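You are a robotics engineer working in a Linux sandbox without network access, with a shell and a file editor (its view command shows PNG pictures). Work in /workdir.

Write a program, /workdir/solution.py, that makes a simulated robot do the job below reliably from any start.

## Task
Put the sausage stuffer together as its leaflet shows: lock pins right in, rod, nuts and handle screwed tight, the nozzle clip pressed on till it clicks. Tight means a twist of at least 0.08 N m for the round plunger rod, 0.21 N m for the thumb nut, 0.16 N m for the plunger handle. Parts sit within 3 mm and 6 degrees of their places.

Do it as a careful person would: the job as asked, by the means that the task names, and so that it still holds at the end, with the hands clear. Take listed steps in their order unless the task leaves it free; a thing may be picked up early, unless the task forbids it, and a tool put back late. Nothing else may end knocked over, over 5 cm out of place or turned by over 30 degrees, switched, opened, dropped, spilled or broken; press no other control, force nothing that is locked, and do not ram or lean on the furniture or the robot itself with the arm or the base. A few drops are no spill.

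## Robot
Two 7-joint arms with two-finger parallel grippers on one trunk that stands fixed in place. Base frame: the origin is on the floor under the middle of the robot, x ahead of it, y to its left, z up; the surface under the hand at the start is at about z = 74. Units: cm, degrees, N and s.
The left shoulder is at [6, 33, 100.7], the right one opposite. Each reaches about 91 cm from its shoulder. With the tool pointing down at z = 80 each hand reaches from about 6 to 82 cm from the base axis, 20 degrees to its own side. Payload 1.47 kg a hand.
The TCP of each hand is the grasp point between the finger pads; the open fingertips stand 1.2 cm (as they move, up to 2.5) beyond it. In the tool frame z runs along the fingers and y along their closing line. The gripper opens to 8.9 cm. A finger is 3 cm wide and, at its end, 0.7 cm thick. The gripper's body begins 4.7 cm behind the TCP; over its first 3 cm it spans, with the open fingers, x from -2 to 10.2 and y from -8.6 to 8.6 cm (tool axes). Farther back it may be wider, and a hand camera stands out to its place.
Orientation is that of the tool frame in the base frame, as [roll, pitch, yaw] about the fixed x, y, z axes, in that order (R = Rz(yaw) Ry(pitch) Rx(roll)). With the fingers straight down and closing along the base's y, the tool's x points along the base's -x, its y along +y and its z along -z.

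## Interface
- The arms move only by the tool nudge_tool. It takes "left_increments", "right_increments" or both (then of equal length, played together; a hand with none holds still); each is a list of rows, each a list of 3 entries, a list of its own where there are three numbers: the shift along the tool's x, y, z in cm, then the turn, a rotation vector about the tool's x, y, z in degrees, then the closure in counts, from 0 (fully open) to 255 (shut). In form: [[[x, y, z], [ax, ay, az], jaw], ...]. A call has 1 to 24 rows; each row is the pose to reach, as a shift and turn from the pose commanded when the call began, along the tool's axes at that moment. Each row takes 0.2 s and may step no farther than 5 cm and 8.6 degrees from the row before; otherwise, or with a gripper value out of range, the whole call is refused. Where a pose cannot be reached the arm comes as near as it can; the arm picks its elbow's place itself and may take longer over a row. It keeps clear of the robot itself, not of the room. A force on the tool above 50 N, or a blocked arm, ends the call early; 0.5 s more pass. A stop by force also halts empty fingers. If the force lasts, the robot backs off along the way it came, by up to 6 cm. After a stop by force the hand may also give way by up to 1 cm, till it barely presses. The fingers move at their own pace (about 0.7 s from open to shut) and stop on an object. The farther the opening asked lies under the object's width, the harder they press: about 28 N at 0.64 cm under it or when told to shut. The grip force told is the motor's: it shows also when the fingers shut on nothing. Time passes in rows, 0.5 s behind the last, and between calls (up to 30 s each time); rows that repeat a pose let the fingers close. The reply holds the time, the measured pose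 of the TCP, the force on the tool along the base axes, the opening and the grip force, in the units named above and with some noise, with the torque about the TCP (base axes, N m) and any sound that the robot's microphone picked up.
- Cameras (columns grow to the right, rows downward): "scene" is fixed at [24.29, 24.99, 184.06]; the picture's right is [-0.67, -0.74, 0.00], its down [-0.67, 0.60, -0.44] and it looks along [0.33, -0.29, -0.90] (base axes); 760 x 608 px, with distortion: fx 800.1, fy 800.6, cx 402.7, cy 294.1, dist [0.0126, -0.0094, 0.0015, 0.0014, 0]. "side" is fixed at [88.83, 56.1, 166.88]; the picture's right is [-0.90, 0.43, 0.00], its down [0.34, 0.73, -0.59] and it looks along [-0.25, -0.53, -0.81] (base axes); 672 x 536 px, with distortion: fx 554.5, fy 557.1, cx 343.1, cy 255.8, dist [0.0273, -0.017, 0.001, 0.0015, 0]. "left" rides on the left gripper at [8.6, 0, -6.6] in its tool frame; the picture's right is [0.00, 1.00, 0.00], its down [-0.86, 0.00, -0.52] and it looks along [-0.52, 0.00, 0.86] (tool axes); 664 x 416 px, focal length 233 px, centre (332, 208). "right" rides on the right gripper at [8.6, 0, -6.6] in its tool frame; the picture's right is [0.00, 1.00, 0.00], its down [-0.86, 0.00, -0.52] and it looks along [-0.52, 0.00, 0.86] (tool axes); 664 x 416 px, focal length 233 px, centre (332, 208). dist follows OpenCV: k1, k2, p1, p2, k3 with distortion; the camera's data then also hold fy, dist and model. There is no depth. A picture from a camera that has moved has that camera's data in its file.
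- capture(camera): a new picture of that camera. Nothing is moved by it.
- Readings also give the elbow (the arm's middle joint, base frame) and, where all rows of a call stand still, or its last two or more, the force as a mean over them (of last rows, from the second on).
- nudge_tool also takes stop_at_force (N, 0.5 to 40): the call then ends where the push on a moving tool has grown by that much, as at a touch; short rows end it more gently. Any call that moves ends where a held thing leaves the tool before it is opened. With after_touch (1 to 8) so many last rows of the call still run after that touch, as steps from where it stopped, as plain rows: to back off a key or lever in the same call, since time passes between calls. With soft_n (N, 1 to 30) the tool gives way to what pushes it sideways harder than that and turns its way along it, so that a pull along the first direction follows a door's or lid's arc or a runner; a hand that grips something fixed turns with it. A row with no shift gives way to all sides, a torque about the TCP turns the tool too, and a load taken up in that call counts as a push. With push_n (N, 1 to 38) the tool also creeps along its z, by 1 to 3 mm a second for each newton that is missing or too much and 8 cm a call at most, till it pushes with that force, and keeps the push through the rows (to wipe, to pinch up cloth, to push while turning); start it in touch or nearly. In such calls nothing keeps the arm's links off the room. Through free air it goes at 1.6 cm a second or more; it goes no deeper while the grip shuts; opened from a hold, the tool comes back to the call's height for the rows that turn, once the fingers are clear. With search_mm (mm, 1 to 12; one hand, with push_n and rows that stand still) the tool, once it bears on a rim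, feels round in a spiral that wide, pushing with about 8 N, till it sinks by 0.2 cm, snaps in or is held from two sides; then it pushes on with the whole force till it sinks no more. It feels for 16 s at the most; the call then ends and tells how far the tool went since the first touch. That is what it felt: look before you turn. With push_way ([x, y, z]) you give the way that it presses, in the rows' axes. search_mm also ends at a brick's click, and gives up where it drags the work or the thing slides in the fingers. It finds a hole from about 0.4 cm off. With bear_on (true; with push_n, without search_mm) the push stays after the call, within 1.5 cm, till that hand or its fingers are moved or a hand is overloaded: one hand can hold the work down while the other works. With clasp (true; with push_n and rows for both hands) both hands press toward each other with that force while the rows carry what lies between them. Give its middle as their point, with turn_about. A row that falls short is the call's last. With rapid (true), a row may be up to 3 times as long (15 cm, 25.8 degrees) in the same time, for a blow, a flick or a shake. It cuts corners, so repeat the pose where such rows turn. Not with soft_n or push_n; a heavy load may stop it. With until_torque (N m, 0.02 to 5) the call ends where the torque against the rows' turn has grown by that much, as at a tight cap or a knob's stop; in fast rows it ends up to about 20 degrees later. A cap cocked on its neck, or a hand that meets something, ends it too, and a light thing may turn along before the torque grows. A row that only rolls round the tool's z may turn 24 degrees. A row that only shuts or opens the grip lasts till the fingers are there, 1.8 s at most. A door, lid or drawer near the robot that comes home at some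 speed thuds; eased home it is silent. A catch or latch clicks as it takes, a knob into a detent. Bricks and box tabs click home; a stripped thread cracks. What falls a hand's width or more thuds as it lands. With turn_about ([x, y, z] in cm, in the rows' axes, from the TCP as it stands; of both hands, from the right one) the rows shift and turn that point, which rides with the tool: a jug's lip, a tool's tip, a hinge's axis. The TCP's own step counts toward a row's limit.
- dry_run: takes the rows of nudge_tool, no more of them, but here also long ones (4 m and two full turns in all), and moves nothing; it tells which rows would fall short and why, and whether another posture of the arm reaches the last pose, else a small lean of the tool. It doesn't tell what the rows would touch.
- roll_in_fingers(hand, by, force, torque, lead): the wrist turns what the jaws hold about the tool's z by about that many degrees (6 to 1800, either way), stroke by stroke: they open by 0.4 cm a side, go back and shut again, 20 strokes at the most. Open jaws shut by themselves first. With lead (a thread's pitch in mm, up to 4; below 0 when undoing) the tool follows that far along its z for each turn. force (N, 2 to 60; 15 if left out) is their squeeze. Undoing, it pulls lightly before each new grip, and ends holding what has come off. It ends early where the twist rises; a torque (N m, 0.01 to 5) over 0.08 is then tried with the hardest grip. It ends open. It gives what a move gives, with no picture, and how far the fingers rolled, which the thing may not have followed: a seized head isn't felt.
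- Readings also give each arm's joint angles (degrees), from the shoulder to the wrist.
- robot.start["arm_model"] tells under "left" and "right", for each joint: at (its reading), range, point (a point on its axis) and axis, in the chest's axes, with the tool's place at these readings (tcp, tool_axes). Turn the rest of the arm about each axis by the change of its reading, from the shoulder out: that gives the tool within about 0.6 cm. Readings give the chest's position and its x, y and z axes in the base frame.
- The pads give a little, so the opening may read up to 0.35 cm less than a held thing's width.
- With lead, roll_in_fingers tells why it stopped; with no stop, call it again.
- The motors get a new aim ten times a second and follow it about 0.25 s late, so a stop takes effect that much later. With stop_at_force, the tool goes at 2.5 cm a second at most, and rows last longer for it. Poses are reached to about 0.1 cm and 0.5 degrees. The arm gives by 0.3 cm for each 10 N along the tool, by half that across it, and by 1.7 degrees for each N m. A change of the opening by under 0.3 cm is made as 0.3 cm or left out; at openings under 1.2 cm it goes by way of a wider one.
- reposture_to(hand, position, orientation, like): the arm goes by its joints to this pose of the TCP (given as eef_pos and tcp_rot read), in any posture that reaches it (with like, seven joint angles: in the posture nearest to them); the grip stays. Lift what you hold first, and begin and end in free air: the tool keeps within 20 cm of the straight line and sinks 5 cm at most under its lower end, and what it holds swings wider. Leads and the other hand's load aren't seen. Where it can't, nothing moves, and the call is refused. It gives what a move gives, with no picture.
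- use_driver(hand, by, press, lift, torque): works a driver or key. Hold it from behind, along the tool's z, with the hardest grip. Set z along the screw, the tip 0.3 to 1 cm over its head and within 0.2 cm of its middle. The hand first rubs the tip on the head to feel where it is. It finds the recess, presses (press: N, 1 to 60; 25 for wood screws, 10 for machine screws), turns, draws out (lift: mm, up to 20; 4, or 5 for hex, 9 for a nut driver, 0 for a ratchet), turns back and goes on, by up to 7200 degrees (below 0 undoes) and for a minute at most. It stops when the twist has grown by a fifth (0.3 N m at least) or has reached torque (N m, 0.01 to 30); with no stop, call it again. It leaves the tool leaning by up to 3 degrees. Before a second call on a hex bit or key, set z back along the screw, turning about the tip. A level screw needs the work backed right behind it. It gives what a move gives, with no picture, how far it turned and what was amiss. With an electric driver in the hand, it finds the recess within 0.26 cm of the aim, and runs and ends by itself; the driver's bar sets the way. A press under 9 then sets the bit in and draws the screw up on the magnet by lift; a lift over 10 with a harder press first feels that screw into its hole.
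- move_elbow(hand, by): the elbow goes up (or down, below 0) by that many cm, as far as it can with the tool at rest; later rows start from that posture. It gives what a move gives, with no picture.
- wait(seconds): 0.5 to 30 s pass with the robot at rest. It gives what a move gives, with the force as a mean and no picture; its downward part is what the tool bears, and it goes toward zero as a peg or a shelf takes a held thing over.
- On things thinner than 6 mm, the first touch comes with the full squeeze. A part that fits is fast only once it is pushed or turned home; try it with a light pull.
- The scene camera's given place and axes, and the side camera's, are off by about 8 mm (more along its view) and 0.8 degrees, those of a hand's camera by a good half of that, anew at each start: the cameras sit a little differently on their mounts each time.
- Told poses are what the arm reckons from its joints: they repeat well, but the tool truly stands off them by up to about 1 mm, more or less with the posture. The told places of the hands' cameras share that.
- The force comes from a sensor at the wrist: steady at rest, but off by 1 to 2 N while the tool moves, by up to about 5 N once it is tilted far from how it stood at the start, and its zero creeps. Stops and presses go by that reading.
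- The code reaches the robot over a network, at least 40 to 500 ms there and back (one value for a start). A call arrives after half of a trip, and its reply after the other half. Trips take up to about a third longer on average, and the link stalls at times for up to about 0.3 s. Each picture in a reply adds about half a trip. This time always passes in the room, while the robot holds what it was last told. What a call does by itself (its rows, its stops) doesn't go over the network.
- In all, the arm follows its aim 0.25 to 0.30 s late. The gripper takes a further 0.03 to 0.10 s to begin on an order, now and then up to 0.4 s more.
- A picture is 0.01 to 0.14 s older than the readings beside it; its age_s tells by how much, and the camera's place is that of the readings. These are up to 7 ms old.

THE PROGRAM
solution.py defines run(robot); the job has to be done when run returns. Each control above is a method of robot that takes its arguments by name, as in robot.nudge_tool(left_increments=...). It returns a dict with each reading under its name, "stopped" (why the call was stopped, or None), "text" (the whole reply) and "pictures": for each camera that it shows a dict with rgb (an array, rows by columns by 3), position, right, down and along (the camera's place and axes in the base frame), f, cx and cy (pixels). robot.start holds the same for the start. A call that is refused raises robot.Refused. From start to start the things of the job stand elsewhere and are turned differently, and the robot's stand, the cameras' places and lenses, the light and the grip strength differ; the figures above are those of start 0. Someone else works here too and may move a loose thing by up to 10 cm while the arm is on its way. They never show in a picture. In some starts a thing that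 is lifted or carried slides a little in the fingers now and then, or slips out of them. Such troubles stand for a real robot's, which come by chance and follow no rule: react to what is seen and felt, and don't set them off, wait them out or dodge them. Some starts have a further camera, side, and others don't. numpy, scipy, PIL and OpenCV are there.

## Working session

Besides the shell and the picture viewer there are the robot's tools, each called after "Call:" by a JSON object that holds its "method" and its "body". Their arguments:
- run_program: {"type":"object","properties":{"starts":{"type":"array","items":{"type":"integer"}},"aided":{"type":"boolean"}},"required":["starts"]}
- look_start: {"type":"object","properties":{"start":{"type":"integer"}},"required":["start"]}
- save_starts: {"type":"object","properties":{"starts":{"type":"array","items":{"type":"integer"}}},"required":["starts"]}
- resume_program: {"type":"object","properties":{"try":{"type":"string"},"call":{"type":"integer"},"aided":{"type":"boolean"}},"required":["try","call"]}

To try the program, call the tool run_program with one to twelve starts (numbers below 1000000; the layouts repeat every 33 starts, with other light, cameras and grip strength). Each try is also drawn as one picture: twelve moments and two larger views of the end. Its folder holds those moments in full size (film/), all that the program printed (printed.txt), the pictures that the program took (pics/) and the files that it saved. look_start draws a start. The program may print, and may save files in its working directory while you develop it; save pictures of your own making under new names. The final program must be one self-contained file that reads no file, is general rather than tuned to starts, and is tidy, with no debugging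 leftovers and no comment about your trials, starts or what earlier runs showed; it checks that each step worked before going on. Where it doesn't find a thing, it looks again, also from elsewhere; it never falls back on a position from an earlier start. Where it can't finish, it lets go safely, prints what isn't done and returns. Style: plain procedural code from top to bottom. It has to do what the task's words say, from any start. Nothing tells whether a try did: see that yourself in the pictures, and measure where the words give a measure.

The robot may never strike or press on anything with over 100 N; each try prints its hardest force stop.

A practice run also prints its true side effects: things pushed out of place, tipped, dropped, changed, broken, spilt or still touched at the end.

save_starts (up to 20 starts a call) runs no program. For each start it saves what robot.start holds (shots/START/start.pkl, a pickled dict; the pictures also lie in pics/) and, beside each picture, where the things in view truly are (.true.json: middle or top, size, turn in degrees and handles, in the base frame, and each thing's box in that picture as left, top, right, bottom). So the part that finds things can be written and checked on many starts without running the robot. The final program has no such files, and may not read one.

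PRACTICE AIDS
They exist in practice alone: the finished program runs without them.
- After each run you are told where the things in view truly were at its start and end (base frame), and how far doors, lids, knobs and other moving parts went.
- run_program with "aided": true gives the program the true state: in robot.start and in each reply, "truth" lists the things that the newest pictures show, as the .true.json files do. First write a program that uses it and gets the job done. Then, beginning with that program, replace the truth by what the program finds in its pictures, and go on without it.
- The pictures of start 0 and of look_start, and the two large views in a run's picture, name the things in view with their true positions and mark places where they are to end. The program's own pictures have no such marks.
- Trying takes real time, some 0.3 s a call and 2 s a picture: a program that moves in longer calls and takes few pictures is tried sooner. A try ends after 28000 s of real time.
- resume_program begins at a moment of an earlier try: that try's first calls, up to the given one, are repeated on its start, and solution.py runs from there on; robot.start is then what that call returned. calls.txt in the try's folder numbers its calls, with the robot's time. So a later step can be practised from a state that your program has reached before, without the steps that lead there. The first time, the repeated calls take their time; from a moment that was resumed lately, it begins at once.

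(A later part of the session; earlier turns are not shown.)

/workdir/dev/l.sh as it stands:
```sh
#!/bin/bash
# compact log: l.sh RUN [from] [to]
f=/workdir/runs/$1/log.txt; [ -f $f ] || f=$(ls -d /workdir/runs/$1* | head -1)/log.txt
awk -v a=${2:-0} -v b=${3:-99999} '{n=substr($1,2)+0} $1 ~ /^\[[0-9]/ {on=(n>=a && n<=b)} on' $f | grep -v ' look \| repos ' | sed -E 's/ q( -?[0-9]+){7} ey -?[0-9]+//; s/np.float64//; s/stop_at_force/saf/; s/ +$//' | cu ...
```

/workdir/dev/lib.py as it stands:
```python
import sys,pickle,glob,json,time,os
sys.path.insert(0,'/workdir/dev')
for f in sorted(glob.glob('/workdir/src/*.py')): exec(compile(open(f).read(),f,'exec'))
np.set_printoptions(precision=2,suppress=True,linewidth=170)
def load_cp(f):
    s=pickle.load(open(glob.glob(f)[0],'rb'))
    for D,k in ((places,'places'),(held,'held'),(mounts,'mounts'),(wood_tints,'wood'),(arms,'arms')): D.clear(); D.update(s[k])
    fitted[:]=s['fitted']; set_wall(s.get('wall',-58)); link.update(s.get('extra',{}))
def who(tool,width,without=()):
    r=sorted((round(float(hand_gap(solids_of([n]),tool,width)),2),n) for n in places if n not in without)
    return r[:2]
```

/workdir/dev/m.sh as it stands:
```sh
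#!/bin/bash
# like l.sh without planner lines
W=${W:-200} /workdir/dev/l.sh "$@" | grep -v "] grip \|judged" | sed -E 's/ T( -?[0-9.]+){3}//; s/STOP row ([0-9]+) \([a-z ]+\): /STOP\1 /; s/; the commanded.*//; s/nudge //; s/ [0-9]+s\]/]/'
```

```bash
cd /workdir && cat src/40_motion.py; dev/m.sh 044_start46 600 650
```

```text
# ---------------------------------------------------------------- what is known, and moving about

link = {}        # the robot and its time
sounds = []      # what the microphone has picked up
arms = {}        # for each hand its latest readings and the pose that it was told to hold
places = {}      # the pose of each thing that lies or stands somewhere
held = {}        # for each hand with a part in it, the part's name and its pose in the tool's frame
lost = {}        # for each part whose place is not known, the pose that its middle had last
fitted = []      # the parts that are on the base
tried = []       # the grips that have been tried in this step, so that another one is preferred next
dead_ends = []   # the parts and hands that found no way to a seat, so that the other hand is preferred next
CHANCE = np.random.default_rng(0)


class Trouble(Exception):
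    """A step did not go as planned."""


def take_readings(reply):
    link["time"] = reply["t"]
    for hand in HANDS:
        pose = shift(*reply[hand + "_eef_pos"])
        pose[:3, :3] = Rotation.from_euler("xyz", reply[hand + "_tcp_rot"], degrees=True).as_matrix()
        arms.setdefault(hand, {"aim": pose, "jaw": 0, "crept": False}).update(
            pose=pose, joints=np.array(reply[hand + "_joint angles"]), width=reply[hand + "_grip_width"],
            squeeze=reply[hand + "_grip_force"], force=np.array(reply[hand + "_wrist_force"]), torque=np.array(reply[hand + "_torque"]))


def order(control, **arguments):
    reply = getattr(link["robot"], control)(**arguments)
    take_readings(reply)
    sounds.append(str(reply.get("heard", "")))
    return reply


def note_lost(name, pose):
    lost[name] = pose @ shift(*middle_of(name))
    if name != "base":
        places.pop(name, None)


def check_loads():
    """Notice a part that has slipped out of the fingers."""
    for hand, (name, grip) in list(held.items()):
        if arms[hand]["jaw"] == 255 and arms[hand]["width"] < 0.5 * arms[hand]["gripped"]:
            del held[hand]
            note_lost(name, arms[hand]["pose"] @ grip)
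            raise Trouble(f"the {name} slipped out of the fingers")


def nudge(hand, steps, **options):
    """Play rows of six numbers each, counted from the pose that the hand was told to hold."""
    arm = arms[hand]
    rows = [[[float(value) for value in step[:3]], [float(value) for value in step[3:]], arm["jaw"]] for step in steps]
    reply = order("nudge_tool", **{hand + "_increments": rows}, **options)
    arm["aim"] = stepped(arm["aim"], steps[-1])
    miss = abs(step_between(arm["aim"], arm["pose"]))
    if reply["stopped"] or arm["crept"] or "push_n" in options or any("out of reach" in key for key in reply) or miss[3:].max() > 4:
        arm["aim"] = arm["pose"]
    arm["stopped"] = bool(reply["stopped"])
    arm["crept"] = "push_n" in options or (arm["crept"] and not np.any(steps))
    check_loads()
    return reply


def glide(hand, goal, pace=2.0, **options):
    """Move the tool in a straight line, by at most pace cm a row. Returns whether it got there."""
    for _ in range(12):
        step, crept = step_between(arms[hand]["aim"], goal), arms[hand]["crept"]
        count = int(max(np.linalg.norm(step[:3]) / pace, np.linalg.norm(step[3:]) / 6)) + 1
        stopped = nudge(hand, [step * row / count for row in range(1, min(count, 24) + 1)], **options)["stopped"]
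        if stopped and "left the tool" not in stopped:
            return False
        if count <= 24 and not stopped and not crept:
            break
    return np.linalg.norm(arms[hand]["pose"][:3, 3] - goal[:3, 3]) < 0.8


def set_jaws(hand, width):
    arms[hand]["jaw"] = int(np.clip(round(255 * (1 - width / WIDEST)), 0, 255))
    return nudge(hand, [np.zeros(6)])


def hand_solids(hand, tool):
    """The hand and what it holds."""
    width = arms[hand]["width"]
    load = [moved(shape_of(held[hand][0]), held[hand][1])] if hand in held else []
    return moved_solids(joined(pad_shape(width), linkage_shape(width), HOUSING, *load)["solids"], tool)


def arm_solids(hand):
    (tool,), (balls,) = forward(hand, arms[hand]["joints"])
    elbow, wrist = balls[0, :3], balls[-1, :3]
    forearm = moved(tube(7, -6, np.linalg.norm(wrist - elbow) + 6), aimed(elbow, wrist - elbow, (0, 1, 0)))
    return np.vstack([hand_solids(hand, tool), joined(forearm, moved(joined(CAMERA, tube(5.5, -30, -15)), tool))["solids"]])


def solids_of(names):
    return np.vstack([np.zeros((0, 17))] + [moved_solids(shape_of(name)["solids"], places[name]) for name in names])


def obstacles(*without):
    return np.vstack([ROOM["solids"], solids_of(name for name in places if name not in without)])


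def housing_gap(solids, tool):
    """Thin things are taken as stouter than they are, so that none slips between the balls of the skin."""
    stout = solids.copy()
    stout[:, [12, 13, 15]] = np.maximum(solids[:, [12, 13, 15]], 0.9)
    return gap(stout, placed(HOUSING_SKIN, tool))


def hand_gap(solids, tool, width):
    return min(gap(solids, placed(finger_skin(round(width, 1)), tool)), housing_gap(solids, tool))


def arm_gap(hand, posture, solids):
    """The room round the whole arm, with its load, in this posture."""
    (tool,), (balls,) = forward(hand, posture)
    load = [gap(solids, placed(part_skin(kind_of(held[hand][0])), tool @ held[hand][1]))] if hand in held else []
    return min(hand_gap(solids, tool, arms[hand]["width"]), gap(solids, balls), *load)


def best_posture(hand, tool, solids=None, like=None, onward=()):
    """The least awkward posture for a pose and for moving on from it to the onward poses, and its cost.

    With like, one that is near that posture.
    """
    postures = postures_for(hand, tool)
    costs, ways, best = strain(hand, postures), [postures], (None, np.inf)
    for further in (postures_for(hand, pose) for pose in onward):
        if not len(further):
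            return best
        apart = np.linalg.norm(postures[:, None] - further, axis=2)
        ways.append(further[apart.argmin(1)])
        costs = np.maximum(costs, strain(hand, ways[-1]) + np.where(apart.min(1) > 45, np.inf, 0))
    if like is not None:
        costs = 0.1 * costs + (((postures - like) / 30) ** 2).sum(1)
    for index in np.argsort(costs)[:60:3]:
        if costs[index] >= best[1]:
            break
        space = 4.0 if solids is None else gap(solids, np.vstack(forward(hand, [way[index] for way in ways])[1]))
        if space > 0.5 * len(onward) and costs[index] + (4 - space) / 2 < best[1]:
            best = postures[index], costs[index] + (4 - space) / 2
    return best


def raised(hand, posture, height, aside=(0, 0)):
    """A like posture with the tool higher up, drawn in as far as the arm's reach demands."""
    tool = shift(*aside, height) @ forward(hand, posture)[0][0]
    while spare_reach(hand, tool) < 2 and tool[0, 3] > 25:
        tool = shift(*unit((SHOULDERS[hand] - tool[:3, 3]) * (1, 1, 0))) @ tool
    higher = best_posture(hand, tool, like=posture)[0]
    return posture if higher is None else higher


def route_risk(hand, route, solids):
    """By how much the arm lacks the room that it should have on its way through these postures."""
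    way = np.vstack([np.linspace(one, two, int(abs(two - one).max() / 2.5) + 2) for one, two in zip(route, route[1:])])
    tools = forward(hand, way)[0]
    ends = [(0.8 * arm_gap(hand, way[end], solids), tools[end, :3, 3]) for end in (0, -1)]
    beside = wall_room(hand, way)
    if (beside < np.minimum(1.8, beside[0] - 0.05 + 0.15 * abs(way - way[0])[:, :4].max(1))).any():
        return np.inf
    risk, skip = 0.0, 0
    for posture, tool in zip(way, tools):
        skip -= 1
        if skip < 0:
            need = min(2.5, *(min(space, 1.0) + 0.12 * np.linalg.norm(tool[:3, 3] - place) for space, place in ends))
            space = arm_gap(hand, posture, solids)
            risk, skip = max(risk, need - space), int(space >= 4)
        if risk > 3:
            break
    return risk


def way_out(hand, posture, solids):
    """The posture in the open that is easiest to get to from one that is hemmed in."""
    options = [raised(hand, posture, height, reach * turn(z=angle)[:2, 0]) for height, reach in ((6, 9), (14, 7), (20, 12)) for angle in range(0, 360, 45)]
    return min(options, key=lambda option: route_risk(hand, [posture, option], solids) - 0.3 * arm_gap(hand, option, solids))


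def in_the_open(hand, posture, solids):
    """A like posture well above the bench, with the most room round it."""
    x, _, z = forward(hand, posture)[0][0, :3, 3]
    options = [raised(hand, posture, height - z, (ahead - x, 0)) for height in (100, 108, 116) for ahead in (38, 46, 54)]
    return min(options, key=lambda option: route_risk(hand, [posture, option], solids) - 0.3 * arm_gap(hand, option, solids))


def routes(hand, start, end, solids):
    """Lists of postures that lead from one to another, the simplest first."""
    yield [start, end]
    for height in (0, 7, 14):
        yield [start, raised(hand, (start + end) / 2, height), end]
    for height in (6, 12, 20, 28):
        one, two = raised(hand, start, height), raised(hand, end, height)
        yield from ([start, one, end], [start, two, end], [start, one, two, end], [start, one, raised(hand, (one + two) / 2, 8), two, end])
    one, two = way_out(hand, start, solids), way_out(hand, end, solids)
    yield from ([start, one, two, end], *([start, one, raised(hand, (one + two) / 2, height), two, end] for height in (0, 8, 16)))
    near, far = in_the_open(hand, one, solids), in_the_open(hand, two, solids)
    yield from ([start, near, far, end], [start, one, near, far, end], [start, near, far, two, end], [start, one, near, far, two, end])
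    for spread in CHANCE.normal(size=(100, 7)) * (20, 15, 25, 15, 20, 20, 10):
        for first, last in (([start, one], [two, end]), ([start, one, near], [far, two, end])):
            via = np.clip((first[-1] + last[0]) / 2 + spread, LOWEST + 8, HIGHEST - 8)
            if forward(hand, via)[0][0, 0, 3] > 28 and via[3] > 30:
                yield first + [via] + last


def swings_wide(hand, posture):
    """Whether the tool would stray from the straight line by more than the robot allows on the way to a posture."""
    way = forward(hand, np.linspace(arms[hand]["joints"], posture, 15))[0][:, :3, 3]
    return np.linalg.norm(way - np.linspace(way[0], way[-1], 15), axis=1).max() > 15 or way[:, 2].min() < way[[0, -1], 2].min() - 3.5


def repose(hand, tool, posture):
    """Go by the joints to a pose; where the robot would refuse that, in shorter stages."""
    angles = Rotation.from_matrix(tool[:3, :3]).as_euler("xyz", degrees=True)
    reply = None
    if not swings_wide(hand, posture):
        with contextlib.suppress(link["robot"].Refused):
            reply = order("reposture_to", hand=hand, position=tool[:3, 3].tolist(), orientation=angles.tolist(), like=posture.tolist())
    if reply is None and abs(posture - arms[hand]["joints"]).max() > 25:
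        middle = (posture + arms[hand]["joints"]) / 2
        repose(hand, forward(hand, middle)[0][0], middle)
        return repose(hand, tool, posture)
    blocked = reply["stopped"] if reply else not glide(hand, tool, stop_at_force=10)
    blocked = blocked or np.linalg.norm(arms[hand]["force"]) > 14
    arms[hand].update(aim=arms[hand]["pose"] if blocked else tool, crept=False)
    check_loads()
    if blocked:
        raise Trouble(f"the {hand} arm met something on its way")


def tuck_in(hand):
    """Swing the elbow away from the wall while the tool stays where it is."""
    postures = postures_for(hand, arms[hand]["pose"])
    postures = postures[wall_room(hand, postures) > 4]
    repose(hand, arms[hand]["pose"], postures[np.linalg.norm(postures - arms[hand]["joints"], axis=1).argmin()])


def travel(hand, tool, posture=None):
    """Bring the tool to a pose in free air, round whatever is in the way."""
    if wall_room(hand, arms[hand]["joints"])[0] < 1.5:
        tuck_in(hand)
    solids = np.vstack([obstacles(), arm_solids(OTHER[hand])])
    end = best_posture(hand, tool, solids, posture)[0]
    if end is None or arm_gap(hand, end, solids) < 0:
        raise Trouble(f"the {hand} arm cannot reach where it should go")
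    best = np.inf, None
    for route in routes(hand, arms[hand]["joints"], end, solids):
        best = min(best, (route_risk(hand, route, solids), route), key=lambda pair: pair[0])
        if best[0] <= 0:
            break
    if best[0] > 1.5:
        raise Trouble(f"the {hand} arm has no clear way")
    for via in best[1][1:-1]:
        repose(hand, forward(hand, via)[0][0], via)
    repose(hand, tool, end)


def rest_pose(hand):
    return shift(34, 31 if hand == "left" else -27, 104) @ turn(z=180) @ DOWN


@functools.lru_cache(maxsize=None)
def parked(hand):
    """The room that a hand takes up at rest."""
    return moved_solids(joined(box((-4, 11), (-9, 9), (-12, 2.5)), tube(7, -35, -12))["solids"], rest_pose(hand))


def make_way_for(hand):
    """Send the other arm back to its own side."""
    other = OTHER[hand]
    if np.linalg.norm(arms[other]["pose"][:3, 3] - rest_pose(other)[:3, 3]) > 2:
        travel(other, rest_pose(other))
[600] l 1r j132  56.43 1.95 96.73 | 180.0 -0.1 174.5 F -0.3 0.9 0.8 w 4.27 0.0
[601] l 14r j132  56.52 1.93 96.65 | 180.0 0.1 122.7 F -0.6 0.6 0.4 w 4.27 0.0
[602] l 1r j132 {'saf': 8} 56.52 1.94 96.66 | 180.0 0.1 122.5 F -0.5 0.9 0.7 w 4.27 0.0
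[603] l 1r j255  56.52 1.93 96.67 | 180.0 0.1 122.5 F -0.8 0.6 0.9 w 3.01 28.2
[604] l 14r j255 {'until_torque': 0.065} 56.47 1.96 96.55 | 179.9 -0.1 174.3 F -0.5 0.0 0.8 w 3.01 28.4
[605] l 1r j132  56.48 1.96 96.56 | 179.9 -0.1 174.4 F -0.5 0.6 0.7 w 4.27 0.0
[606] l 14r j132  56.46 1.92 96.60 | -179.9 0.0 122.9 F -0.3 0.5 0.7 w 4.27 0.1
[607] l 1r j132 {'saf': 8} 56.45 1.97 96.59 | -179.9 0.0 122.5 F -0.4 0.8 0.8 w 4.27 0.0
[608] l 1r j255  56.45 1.97 96.59 | -179.9 0.0 122.5 F -0.4 0.7 0.9 w 2.9 27.9
[609] l 14r j255 {'until_torque': 0.065} 56.43 2.00 96.53 | -180.0 -0.2 -79.1 F -0.4 1.0 0.6 w 2.87 27.4  STOP10 the torque grew by the amount asked; 
[610] l 1r j132  56.42 2.00 96.53 | -180.0 -0.3 -79.1 F -0.3 0.6 0.6 w 4.27 0.0
[611] l 9r j132  56.48 2.00 96.49 | -179.9 0.1 126.3 F -0.9 0.5 0.3 w 4.27 0.0
[612] l 1r j132 {'saf': 8} 56.45 1.93 96.54 | -179.9 0.1 125.9 F -0.5 0.8 0.7 w 4.27 0.0
[613] l 1r j255  56.45 1.93 96.54 | -179.9 0.1 125.9 F -0.6 0.8 1.0 w 2.97 27.7
[614] l 2r j255  56.44 1.93 96.54 | -179.9 0.1 122.2 F -0.5 0.9 0.6 w 2.97 28.0
[615] l 2r j255  56.44 1.92 96.54 | -179.9 0.1 118.3 F -0.4 0.6 0.6 w 2.97 28.2
[616] l 2r j255  56.43 1.92 96.54 | -179.9 0.1 114.2 F -0.7 0.5 0.9 w 2.97 28.0
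[617] l 2r j255  56.43 1.92 96.53 | 180.0 0.1 110.5 F -0.7 0.5 0.8 w 2.97 27.7
[618] l 2r j255  56.43 1.92 96.53 | 180.0 0.1 106.7 F -0.6 0.4 0.9 w 2.97 28.1
[619] l 2r j255  56.42 1.91 96.53 | 180.0 0.1 102.7 F -0.8 0.5 0.8 w 2.97 28.0
[620] l 2r j255  56.42 1.91 96.53 | 180.0 0.1 98.7 F -0.6 0.5 0.6 w 2.97 28.2
[621] l 2r j255  56.42 1.91 96.53 | -180.0 0.2 94.9 F -0.9 0.3 0.6 w 2.97 27.7
[621] TIGHT nut 2 True 12
[622] l 1r j135  56.42 1.91 96.54 | 180.0 0.2 94.3 F -0.5 0.7 0.7 w 4.17 0.0
[623] l 7r j135  56.45 1.93 101.56 | 180.0 0.2 94.3 F -0.6 0.8 0.5 w 4.17 0.0
[624] machine moved 0.00 0.09 0.03 -0.00 -0.00 -0.08 share 0.81
[624] refit nut 2 56.43 1.94 93.37 | -0.1 -0.0 -0.1 moved 0.03 -0.12 0.01 share 0.90
[624] CHECKPOINT handle
[626] r 1r j113  34.06 -26.93 103.97 | 179.9 0.0 0.3 F 0.1 1.0 0.8 w 4.97 0.1
[629] refit handle 48.11 28.60 75.08 | -90.5 90.0 0.0 moved 0.15 -0.01 -0.00 share 0.78
[629] again handle 48.11 28.60 75.08 | -90.5 90.0 0.0 share 0.78 [('plunger handle', [48.0, 30.2, 75.1], -180.0, 90, [74.0, 76.2])]
[630] r 1r j113  39.91 30.03 78.66 | 179.7 -60.0 0.6 F 0.5 1.4 -1.3 w 4.97 0.1
[631] r 8r j113 {'saf': 8} 43.40 30.09 76.73 | 179.7 -60.0 0.7 F 0.4 1.3 -1.1 w 4.97 0.2
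[632] r 1r j255  43.51 30.11 76.75 | 179.7 -60.0 0.7 F 0.5 1.4 -1.4 w 3.18 27.9
[633] r 4r j255 {'saf': 12} 43.43 30.04 78.70 | 179.7 -59.9 0.6 F 0.6 1.4 -1.8 w 3.18 27.8
[634] held handle change 0.10 0.01 0.03 -0.02 0.12 -0.01 share 0.83
[634] PRINT Trouble: the right arm has no clear way.
[634] RECOVER (False,) held ['handle'] lost []
[634] PRINT Trouble: the right arm has no clear way.
[634] RECOVER (True,) held ['handle'] lost []
[634] PRINT Trouble: the right arm has no clear way.
[634] RECOVER (False,) held ['handle'] lost []
[634] PRINT Trouble: the right arm has no clear way.
[634] RECOVER (True,) held ['handle'] lost []
[634] PRINT Trouble: the right arm has no clear way.
[634] RECOVER (False,) held ['handle'] lost []
[634] PRINT Trouble: the right arm has no clear way.
[634] RECOVER (True,) held ['handle'] lost []
[634] PRINT Trouble: the right arm has no clear way.
[634] RECOVER (False,) held ['handle'] lost []
[634] PRINT Trouble: the right arm has no clear way.
[635] r 10r j255 {'saf': 3} 43.44 30.12 76.74 | 179.7 -60.0 0.7 F 0.5 1.4 -0.8 w 3.18 27.8  STOP6 force as was asked
[636] r 1r j129  43.44 30.12 76.74 | 179.7 -60.0 0.7 F 0.7 1.5 -1.0 w 4.41 0.1
[637] r 7r j129  39.13 30.08 79.26 | 179.7 -60.0 0.6 F 0.8 1.4 -1.3 w 4.41 0.0
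[642] PRINT Not done: handle, nozzle, clip.
[642] END real 3187 cpu 426
```

```bash
cd /workdir && sed -n '/^\[62[4-9]\]/p;/^\[63[0-9]\]/p;/^\[64[0-9]\]/p' runs/044_start46/log.txt | cut -c1-260 | grep -v "PRINT\|RECOVER" | head -40; cat src/60_grasp.py
```

```text
# ---------------------------------------------------------------- choosing a grip
# A hold is a point of a part, the axis along which the fingers close on it, its width there,
# the room to leave on each side, how far below the point the pads may go, and a cost.

HOLDS = {
    "base": [((0, 0, 6.8), Y, 8.0, 0.44, 0.6, 0)],
    "gasket": [((0, 4.26, 0.29), Y, 0.92, 0.7, 0.2, 0)],
    "seal": [((0, 3.49, 0.39), Y, 1.03, 0.55, 0.17, 0)],
    "piston": [((0, 0, 2.75), Y, 2.4, 1.0, 0.55, 0), ((0, 0, 0.5), Y, 7.92, 0.48, 0.5, 5)],
    "rod": [((0, 0, 10.6), Y, 1.4, 0.8, 0.9, 0), ((0, 0, 8.0), Y, 1.4, 0.8, 2, 1), ((0, 0, 5.5), Y, 1.4, 0.8, 2, 1), ((0, 0, 2.0), Y, 1.4, 0.8, 2, 2)],
    "barrel": [((0, 0, z), Y, 8.7, 0.09, 2.2, cost) for z, cost in ((7, 0), (5.5, 0.5), (8.5, 0.5))],
    "post": [((0, 0, z), axis, 1.4, 0.7, 2, cost) for z, cost in ((9, 0), (11.5, 0.5), (14, 1), (15.3, 1)) for axis in (X, Y)],
    "pin": [((0.9, 0, 0), Y, 1.85, 0.8, 0.8, 0)],
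    "crossbar": [((0, y, 0.7), X, 3.2, 0.9, 0.55, abs(y) / 2) for y in (0, 3)] + [((0, 4, 0.7), Z, 1.4, 0.9, 1.4, 1)],
    "nut": [((0, 0, 1.15), Y, 2.94, 0.9, 0.65, 0), ((0, 0, 1.7), Y, 2.94, 0.9, 0.65, 2)],
    "handle": [((0, 0, 2.1), X, 2.1, 0.9, 1.0, 0), ((0, 0, 1.57), Z, 3.14, 0.9, 0.9, 0), ((0, 3.8, 1.57), Z, 3.14, 0.9, 0.9, 0.5)],
    "nozzle": [((-3.9, 0, 0), Y, 2.15, 0.8, 0.9, 0)],
    "clip": [((0, 0, 0.3), Y, 5.9, 0.7, 0.9, 0), ((0, 0, 0.7), Z, 1.38, 0.5, 0.6, 3), ((0, 0, 0.7), X, 1.38, 0.7, 0.6, 3)],
}
# How far each part goes in, along its way, from where it can first touch.
TRAVELS = {"gasket": 1.4, "piston": 0.2, "seal": 1.0, "rod": 1.35, "barrel": 16.8, "post": 3.3, "pin": 3.0, "crossbar": 5.4,
           "nut": 1.25, "handle": 1.3, "nozzle": 3.7, "clip": 1.4}
LEADING = {"barrel": (0.0, 0, 0), "post": (0.0, 0, 0), "pin": (5.0, 0, 0), "nozzle": (0.0, 0, 0)}
SHORT = {"gasket": 1.6, "seal": 1.0, "pin": 1.4}
STANDOFF = 5.0
MEETING_PLACE = (42, 0, 98)
SCREWED = ("rod", "nut", "handle")
PASSED = ("rod", "post", "crossbar", "handle", "nozzle", "clip", "barrel", "piston")


def way_of(name):
    return X if kind_of(name) == "pin" else -Z


def grips_of(name, pose, holds=None):
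    """All ways to take a part that lies so."""
    grips, seen = [], set()
    for (point, axis, width, slack, sink, cost), twin in itertools.product(holds or HOLDS[kind_of(name)], SYMMETRIES[kind_of(name)]):
        point, axis = apply(pose @ twin, point), (pose @ twin)[:3, :3] @ axis
        if abs(axis[2]) > 0.3 or point[2] < BENCH + 0.2:
            continue
        easy_tilt, sink = 50 if sink > 0.45 else 8, min(sink, point[2] - BENCH - 0.17)
        for tilt, flip in itertools.product(range(-75, 76, 15), (0, 180)):
            sine, cosine = abs(np.sin(np.radians(tilt))), np.cos(np.radians(tilt))
            inset = min(1.5, max(sink / 2, sink - 1.3 * cosine) / max(sine, 1e-3))
            depth = min(1.5, (sink - inset * sine) / cosine)
            upright = aimed(point, axis * axis[2] - Z, np.cross(Z, axis))
            tool = upright @ turn(y=-tilt) @ shift(np.sign(tilt) * (inset - 1.5), 0, depth - fingertip(width)) @ turn(z=flip)
            key = tuple(np.round(tool[:3].ravel() + 0.013, 1))
            if key not in seen:
                seen.add(key)
                grips.append({"tool": tool, "grip": inverse(tool) @ pose, "width": width, "opening": min(width + 2 * slack, WIDEST),
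                              "cost": cost + (tilt / easy_tilt) ** 2 + 0.3 * (1.5 - inset) / sink, "twin": twin})
    return grips


def grip_key(grip):
    """The same for grips that differ only by the part's symmetry."""
    return tuple(np.round((grip["grip"] @ grip["twin"])[:3].ravel() + 0.013, 1))


def crowding(others, poses, width, in_room=True):
    """The cost of coming close to other things at these poses of the hand; infinite where it would touch."""
    fingers = housing = 4.0
    for tool in poses:
        fingers = min(fingers, gap(others, placed(finger_skin(round(width, 1)), tool)))
        housing = min(housing, housing_gap(others, tool))
        housing = min(housing, gap(ROOM["solids"], placed(linkage_skin(round(width, 1)), tool))) if in_room else housing
        if min(fingers, housing) < 0.08:
            return np.inf
    return 3 * ramp(fingers, 1.0, 0.08) ** 2 + 3 * ramp(housing, 2.0, 0.08) ** 2


def reach_cost(hand, poses):
    spare = min(spare_reach(hand, tool) for tool in poses)
    return np.inf if spare < 0.25 else 2 * ramp(spare, 3, 0.25) ** 2


def lift_of(name):
    """Far enough up to be clear of the rack or of whatever the part lies beside."""
    return 4.5 if kind_of(name) in LONG else 2.0


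def taking(hand, name, grip, without=()):
    """The cost of taking a part with this grip, and the posture for it."""
    tool = grip["tool"]
    approach = [tool @ shift(z=-back) for back in (0, 2.5, STANDOFF)]
    lifted = shift(z=lift_of(name)) @ tool
    cost = reach_cost(hand, [tool, lifted, approach[-1]])
    others = np.vstack([solids_of(other for other in places if other not in (name, *without)), parked(OTHER[hand])])
    own = np.vstack([ROOM["solids"], solids_of([name])])
    if cost == np.inf or min(hand_gap(own, pose, grip["opening"]) for pose in approach[:2]) < 0.03:
        return np.inf, None
    cost += max(crowding(others, approach, grip["opening"]), crowding(others, [tool, lifted], grip["width"]))
    if cost == np.inf:
        return np.inf, None
    posture, awkward = best_posture(hand, tool, np.vstack([ROOM["solids"], others]), onward=(approach[-1], lifted))
    return cost + awkward, posture


def leaving(hand, name, grip, goals, back):
    """The cheapest of these goals for a part so gripped, which comes to it from the offset back: cost, goal and posture."""
    others = np.vstack([solids_of(other for other in places if other != name), parked(OTHER[hand])])
    options = []
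    for goal in goals:
        tool = goal @ inverse(grip["grip"])
        cost = reach_cost(hand, [tool, shift(*back) @ tool]) if tool[2, 2] < 0.1 else np.inf
        if cost < np.inf:
            options.append((cost + strain(hand, postures_for(hand, tool)).min(initial=np.inf), cost, goal, tool))
    best = np.inf, None, None
    for bound, cost, goal, tool in sorted(options, key=lambda option: option[0]):
        if bound >= best[0]:
            break
        if hand_gap(ROOM["solids"], shift(z=0.4) @ tool, grip["width"]) < 0.03:
            continue
        cost += crowding(others, [shift(*share * back) @ tool for share in (0, 0.3, 0.6, 1)], grip["width"]) / 2
        if cost < np.inf:
            cost += crowding(others, [tool @ shift(z=-away) for away in (0, 2.5, STANDOFF)], min(grip["width"] + 0.55, WIDEST)) / 2
        if cost < best[0]:
            onward = shift(*back) @ tool, tool @ shift(z=-3.3)
            posture, awkward = best_posture(hand, tool, np.vstack([ROOM["solids"], others]), onward=onward)
            best = min(best, (cost + awkward, goal, posture), key=lambda option: option[0])
    return best


def choose_grip(name, afterwards, hands=HANDS, without=()):
    """The best hand and grip for a part, given afterwards(hand, grip), the cost of what is to be done with it."""
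    options = []
    for hand, grip in itertools.product(hands, grips_of(name, places[name])):
        again = sum((name, hand) == earlier[:2] and angle_between(grip["tool"][:3, 2] + grip["tool"][:3, 0], earlier[2]) < 20 for earlier in tried)
        grip = dict(grip, cost=grip["cost"] + 1.2 * max(again - 1, 0))
        cost = grip["cost"] + reach_cost(hand, [grip["tool"], shift(z=lift_of(name)) @ grip["tool"]])
        if cost < np.inf:
            options.append((cost, hand, grip))
    best, later = {"total": np.inf}, {}
    for bound, hand, grip in sorted(options, key=lambda option: option[0]):
        key = hand, grip_key(grip)
        if bound + later.get(key, 0) >= best["total"]:
            continue
        cost, posture = taking(hand, name, grip, without)
        if cost + grip["cost"] < best["total"] and key not in later:
            later[key] = afterwards(hand, grip)
        if cost + grip["cost"] + later.get(key, 0) < best["total"]:
            best = dict(grip, hand=hand, posture=posture, total=cost + grip["cost"] + later[key])
    return best if best["total"] < np.inf else None


def seat_of(name):
    return places["base"] @ SEATS[name]


def blindness(name, grip, way):
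    """The cost of a grip from which the camera cannot watch the part's leading end go in."""
    eye = apply(inverse(grip["grip"]), MOUNT[:3, 3])
    point = np.array(LEADING.get(kind_of(name), (0.0, 0.0, 0.0))) + (kind_of(name) == "barrel") * 4.4 * unit(eye * (1, 1, 0))
    off_axis, off_middle = angle_between(point - eye, way), angle_between(apply(grip["grip"], point) - MOUNT[:3, 3], MOUNT[:3, 2])
    return 4 * ramp(off_axis, 22, 10) + 4 * ramp(off_axis, 55, 85) ** 2 + 6 * ramp(off_middle, 30, 42)


def on_axis(grip):
    """Whether the wrist can screw a part that is so gripped."""
    return grip["grip"][2, 2] < -0.995 and np.hypot(*grip["grip"][:2, 3]) < 0.6


def seating(hand, name, grip):
    """The best way to bring a part, so gripped, to its seat."""
    kind, seat = kind_of(name), seat_of(name)
    if (kind in SCREWED and not on_axis(grip)) or (kind == "clip" and grip["width"] < 5) or (kind == "piston" and grip["width"] > 5):
        return np.inf, None, None
    way = seat[:3, :3] @ way_of(name)
    short = SHORT.get(kind, 0)
    goals = [shift(*-short * way) @ seat @ twin for twin in SYMMETRIES[kind]]
    if kind == "rod" and arms[OTHER[hand]]["jaw"] == 255 and OTHER[hand] not in held:
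        goals = [goal for goal in goals if (goal @ inverse(grip["grip"]))[:2, 0] @ arms[OTHER[hand]]["pose"][:2, 2] > 0]
    cost, goal, posture = leaving(hand, name, grip, goals, -max(TRAVELS[kind] + 2 - short, 2.5) * way)
    cost += 5 * dead_ends.count((name, hand))
    return cost + (blindness(name, grip, way_of(name)) if kind in LEADING else 0), goal, posture


def choose_touch(tools, back, width, without, hands=HANDS):
    """The best hand and pose, of these, for a push with empty fingers that comes from the offset back."""
    others = solids_of(name for name in places if name not in without)
    best = {"total": np.inf}
    for hand, (cost, tool) in itertools.product(hands, tools):
        way = [shift(*share * back) @ tool for share in (0, 0.5, 1)]
        cost += reach_cost(hand, way)
        cost += crowding(others, way, width) if cost < best["total"] else np.inf
        if cost < best["total"]:
            posture, awkward = best_posture(hand, tool, np.vstack([ROOM["solids"], others]), onward=way[-1:])
            best = min(best, {"total": cost + awkward, "hand": hand, "tool": tool, "posture": posture}, key=lambda option: option["total"])
    if best["total"] == np.inf:
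        raise Trouble(f"no hand can press on the {without[0]}")
    return best["hand"], best["tool"], best["posture"]


def seating_grips(hand, name):
    """The grips with which a hand could fit a part, the best first."""
    costs, grips = {}, []
    for grip in grips_of(name, seat_of(name)):
        key = grip_key(grip)
        if key not in costs:
            costs[key] = grip["cost"] + seating(hand, name, grip)[0]
        if costs[key] < np.inf:
            grips.append(dict(grip, hand=hand, total=costs[key]))
    return sorted(grips, key=lambda grip: grip["total"])


def meeting(giver, given, wanted):
    """How the part, so gripped, can be passed on into one of the wanted grips: that grip with its place and postures."""
    taker, solids = OTHER[giver], obstacles()
    fingers = moved_solids(joined(pad_shape(given["opening"]), linkage_shape(given["opening"]), HOUSING, CAMERA)["solids"], inverse(given["grip"]))
    pairs = []
    for grip in wanted:
        if len(pairs) < 12 and angle_between(grip["grip"][2, :3], given["grip"][2, :3]) > 70:
            poses = [inverse(grip["grip"]) @ shift(z=-back) for back in (0, 2.5, STANDOFF)]
            pairs += [(grip["total"] + cost, grip) for cost in [crowding(fingers, poses, grip["opening"], False)] if cost < np.inf]
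    best = {"total": np.inf}
    for bound, grip in sorted(pairs, key=lambda pair: pair[0])[:3]:
        grips = {giver: given["grip"], taker: grip["grip"]}
        frame = aimed(inverse(grips[taker])[:3, 3], grips["right"][2, :3] - grips["left"][2, :3], (0.6, 0.5, 0.4))
        for spin, swing in itertools.product(range(0, 360, 30), (0, 25, -25)):
            pose = shift(*MEETING_PLACE) @ turn(x=swing - 90) @ turn(z=spin) @ inverse(frame)
            tools = {hand: pose @ inverse(grips[hand]) for hand in HANDS}
            if all(tool[2, 2] < 0.2 and hand_gap(solids, tool @ shift(z=-2), WIDEST) > 2 for tool in tools.values()):
                postures = {hand: best_posture(hand, tools[hand], solids) for hand in HANDS}
                total = bound + sum(cost for _, cost in postures.values()) / 2
                if total < best["total"]:
                    best = dict(grip, total=total, place=pose, posture=postures[taker][0], offering=postures[giver][0])
    return best
```

```bash
cd /workdir && cat dev/v.py | head -80; cat dev/hooks.py | head -150
```

```text
# usage: v.py RUN "ids" [cols] [size] [names for overlay/crop, comma separated; '-' none] [raw]
exec(open('/workdir/dev/lib.py').read())
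def load_view(run,i,after=False):
    f=glob.glob(f'{run}/v{int(i):04d}?.pkl')[0]; d=pickle.load(open(f,'rb')); s=d['state']
    for D,k in ((places,'places'),(held,'held'),(mounts,'mounts'),(wood_tints,'wood'),(arms,'arms')): D.clear(); D.update(s[k])
    fitted[:]=s['fitted']; set_wall(s.get('wall',-58)); link.update(s.get('extra',{}))
    pic=dict(d['pic'],rgb=cv2.imread(f[:-3]+'png')[:,:,::-1].copy())
    v=make_view(d['hand'],pic,d['tool'],d['width']); v['robot']=d['robot']; v['rgb']=pic['rgb']; v['name']=str(i); v['truth']=d['truth']
    return v
def tile(v,items,size=520,draw=True,pad=14,gain=None):
    E=[outline(v,m,p,o) for m,p,o in items]; E=[e for e in E if len(e['pixels'])>2]
    if E:
        px=np.vstack([e['pixels'] for e in E]); lo=px.min(0)-pad; hi=px.max(0)+pad
    else: lo=np.zeros(2); hi=np.array([664,416.])
    s=size/max(hi-lo); M=np.array([[s,0,-lo[0]*s],[0,s,-lo[1]*s]])
    im=cv2.warpAffine(v['rgb'][:,:,::-1],M,(int((hi-lo)[0]*s),int((hi-lo)[1]*s)),flags=cv2.INTER_CUBIC)
    im=(255*(im/255.*(gain or min(2.5,215/np.percentile(im,98)))).clip(0,1)**0.8).astype(np.uint8)
    for e in E if draw else ():
        miss,cl=match_edges(v,e,2)
        for q,m,c in zip(e['pixels'],miss,cl): cv2.circle(im,tuple(((q-lo)*s*4).astype(int)),5,(0,255,0) if abs(m)<1 and c>0.25 else (255,0,255),-1,cv2.LINE_AA,2)
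    if v['tool'][0,0]<0.3: im=im[::-1,::-1].copy()
    cv2.putText(im,v['name'],(4,16),0,0.5,(0,255,255),1); return im
def sheet(tiles,cols,out='/workdir/tmp/a.png'):
    rows=[]
    for i in range(0,len(tiles),cols):
        r=tiles[i:i+cols]; H=max(t.shape[0] for t in r); rows.append(np.hstack([cv2.copyMakeBorder(t,0,H-t.shape[0],0,2,0) for t in r]))
    W=max(r.shape[1] for r in rows); cv2.imwrite(out,np.vstack([cv2.copyMakeBorder(r,0,2,0,W-r.shape[1],0) for r in rows]))
def items_of(v,names):
    it=[]
    fingers=moved_solids(joined(pad_shape(v['width']),linkage_shape(v['width']))['solids'],v['tool'])
    for n in names:
        if n in places: it.append((shape_of(n),places[n],np.vstack([solids_of(o for o in places if o!=n),v['robot']])))
        for h,(m,g) in held.items():
            if m==n: it.append((shape_of(n),(v['tool'] if h==v['hand'] else arms[h]['pose'])@g,np.vstack([solids_of(places),fingers])))
    return it
if __name__=='__main__':
    a=sys.argv; run=sorted(glob.glob('/workdir/runs/'+a[1]+'*'))[0]; cols=int(a[3]) if len(a)>3 else 3; size=int(a[4]) if len(a)>4 else 520
    names=a[5].split(',') if len(a)>5 else []
    T=[]
    for i in a[2].split():
        v=load_view(run,i); T.append(tile(v,items_of(v,names),size,draw=len(a)<7))
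    sheet(T,cols)


# ================= development hooks (never in the final file)
import warnings; warnings.filterwarnings('ignore')
import time as _time, pickle as _pickle, sys as _sys, traceback as _tb, os as _os
np.set_printoptions(precision=2, suppress=True, linewidth=200)
_L = {'f': None, 'calls': 0, 'pics': 0, 't': 0, 'truth': None, 'last': None}
def log(*a):
    if _L['f'] is None: _L['f'] = open('log.txt', 'w', buffering=1)
    _L['f'].write(f"[{_L['calls']} {_L['t']:.0f}s] " + ' '.join(str(x) for x in a) + '\n')
def say(*a): log('##', *a)
def _state(): return {'places': dict(places), 'held': dict(held), 'wall': ROOM.get('wall', -49), 'lost': dict(lost), 'fitted': list(fitted), 'mounts': dict(mounts), 'wood': dict(wood_tints), 'arms': {h: dict(a) for h, a in arms.items()}, 'calls': _L['calls'], 'extra': {k: v for k, v in link.items() if k != 'robot'}}
def checkpoint(tag):
    log('CHECKPOINT', tag); _pickle.dump(_state(), open(f"cp_{tag.replace(' ', '_')}.pkl", 'wb'))
def restore(robot, s):
    link['robot'] = robot; link.update(s.get('extra', {}))
    places.update(s['places']); held.update(s['held']); set_wall(s.get('wall', -58)); lost.update(s.get('lost', {})); fitted.extend(s['fitted']); mounts.update(s['mounts']); wood_tints.update(s['wood']); arms.update(s['arms']); [a.setdefault('crept',False) for a in arms.values()]; [a.setdefault('gripped',a['width']) for a in arms.values()]; _L['calls'] = s['calls']
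def _p(T): return ' '.join(f'{v:.2f}' for v in T[:3, 3]) + ' | ' + ' '.join(f'{v:.1f}' for v in Rotation.from_matrix(T[:3, :3]).as_euler('xyz', degrees=True))
def _v(v, d=2): return ' '.join(f'{x:.{d}f}' for x in v)
_order = order
_T0 = _time.time()
class _Cap(BaseException): pass
def order(control, **kw):
    if _time.time() - _T0 > 4500: raise _Cap()
    try: r = _order(control, **kw)
    except Exception as e:
        _L['calls'] += 1; log('REFUSED', control, e); raise
    _L['calls'] += 1; _L['t'] = r['t']; _L['last'] = r
    hands = [h for h in HANDS if kw.get('hand') == h or h + '_increments' in kw] or [_L.get('hand', 'left')]
    _L['hand'] = hands[0]
    extra = [f'{k}: {r[k]}' for k in r if not k.startswith(('left_', 'right_', 'chest', 'left joints', 'right joints')) and k not in ('t', 'text', 'truth', 'pictures', 'stopped', 'hardest press of base, trunk or arm so far')]
    opts = {k: v for k, v in kw.items() if not k.endswith('_increments') and k not in ('hand', 'position', 'orientation', 'like')}
    for h in hands:
        a = arms[h]; rows = kw.get(h + '_increments')
        log(control[:5], h[0], (f'{len(rows)}r j{rows[-1][2]}' if rows else ''), opts or '', _p(a['pose']), 'F', _v(a['force'], 1), 'T', _v(a['torque']), 'w', a['width'], a['squeeze'], 'q', _v(a['joints'], 0), 'ey', round(min(99, wall_room(h, a['joints'])[0])),
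            ('dq %.0f' % abs(a['joints'] - kw['like']).max() if 'like' in kw else ''), ('STOP ' + r['stopped'].replace('stopped in ', '').replace('the force on the tool changed by as much', 'force')[:110]) if r['stopped'] else '', extra or '')
    return r
_view_from = view_from
def view_from(hand, picture):
    v = _view_from(hand, picture); _L['pics'] += 1; v['id'] = f"v{_L['calls']:04d}"
    cv2.imwrite(f"{v['id']}{hand[0]}.png", picture['rgb'][:, :, ::-1])
    _pickle.dump({'hand': hand, 'tool': v['tool'], 'width': v['width'], 'robot': v['robot'], 'pic': {k: x for k, x in picture.items() if k != 'rgb'}, 'state': _state(), 'truth': _L['truth']}, open(f"{v['id']}{hand[0]}.pkl", 'wb'))
    return v
def look(hand):
    r = link['robot'].capture(camera=hand); _L['calls'] += 1; _L['truth'] = r.get('truth')
    log('look', hand)
    return view_from(hand, r['pictures'][hand])
def truth_of(*words):
    return [(t['name'], t['centre'], t['yaw'], t['tilt'], t['foot_top_z']) for t in _L['truth'] or [] if any(w in t['name'] for w in words)]
_refit = refit
def refit(name, views, *a, **k):
    pose, share = _refit(name, views, *a, **k)
    log('refit', name, _p(pose), 'moved', _v(apply(pose, middle_of(name)) - apply(places[name], middle_of(name))), f'share {share:.2f}')
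    return pose, share
_look_again = look_again
def look_again(name, view, *a, **k):
    pose, share = _look_again(name, view, *a, **k)
    log('again', name, _p(pose), f'share {share:.2f}', truth_of(kind_of(name)))
    return pose, share
_refit_held = refit_held
def refit_held(view, *a, **k):
    pose, share = _refit_held(view, *a, **k); name, g = held[view['hand']]
    c = shift(z=fingertip(view['width']) - 0.8)
    log('held', name, 'change', _v(step_between(c, pose @ inverse(g) @ c)), f'share {share:.2f}')
    return pose, share
_refit_machine = refit_machine
def refit_machine(view):
    b = places['base']; s = _refit_machine(view); log('machine moved', _v(step_between(b, places['base'])), f'share {s:.2f}'); return s
_calibrate = calibrate
def calibrate(views):
    s = _calibrate(views); log('calibrated', round(s, 2), len(views), *[h + ' ' + _v(step_between(MOUNT, mounts[h])) for h in HANDS], 'base', _p(places['base'])); return s
_choose_grip = choose_grip
def choose_grip(name, *a, **k):
    t = _time.process_time(); g = _choose_grip(name, *a, **k)
    log('grip', name, None if g is None else (g['hand'], _p(g['tool']), round(g['total'], 2)), f'cpu {_time.process_time() - t:.1f}'); return g
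_refit_top = refit_top
def refit_top(name, view):
    b = places[name]; s = _refit_top(name, view); log('top', name, _v(places[name][:2, 3]), 'off seat', _v(places[name][:2, 3] - seat_of(name)[:2, 3]), f'share {s:.2f}'); return s
_line_up = line_up
def line_up(hand, name):
    g, w = _line_up(hand, name); log('lined up', name, 'err', _v(step_between(g, load_pose(hand))), truth_of(kind_of(name))); _L['goal'] = g; return g, w
_insert = insert
def insert(hand, name):
    _insert(hand, name); log('inserted', name, _v(step_between(_L['goal'], load_pose(hand))))
_press = press
def press(*a, **k):
    s = _press(*a, **k); log('pressed, short', round(s, 2)); return s
_find = find
def find(name, views, *a):
    t = _time.process_time(); _find(name, views, *a); log('find', name, _p(places[name]) if name in places else 'NOT FOUND', f'cpu {_time.process_time() - t:.0f}')
_best_judged = best_judged
def best_judged(name, *a, **k):
    pose, share = _best_judged(name, *a, **k); log('judged', name, None if pose is None else _p(pose), f'{share:.2f}'); return pose, share
_keep_trying = keep_trying
def keep_trying(step, *a):
    tag = a[0] if a else step.__name__
    checkpoint(tag); return _keep_trying(step, *a)
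_recover = recover
def recover(*a): log('RECOVER', a, 'held', [v[0] for v in held.values()], 'lost', list(lost)); _recover(*a)
_print = print
def print(*a):
    e = _sys.exc_info()[1]
    if e is not None and not isinstance(e, (Trouble, link['robot'].Refused)): log('BUG', _tb.format_exc()[-900:])
    log('PRINT', *a); _print(f"[{_L['calls']}]", *a)
_note_lost = note_lost
def note_lost(name, pose): log('LOST', name, _p(pose), truth_of(kind_of(name))); _note_lost(name, pose)
_start_thread = start_thread
def start_thread(hand, name):
    _start_thread(hand, name); log('THREAD', name, _v(step_between(_L['goal'], load_pose(hand))))
_tighten = tighten
def tighten(hand, name, place):
    n = _L['calls']; r = _tighten(hand, name, place); log('TIGHT', name, r, _L['calls'] - n); return r
```

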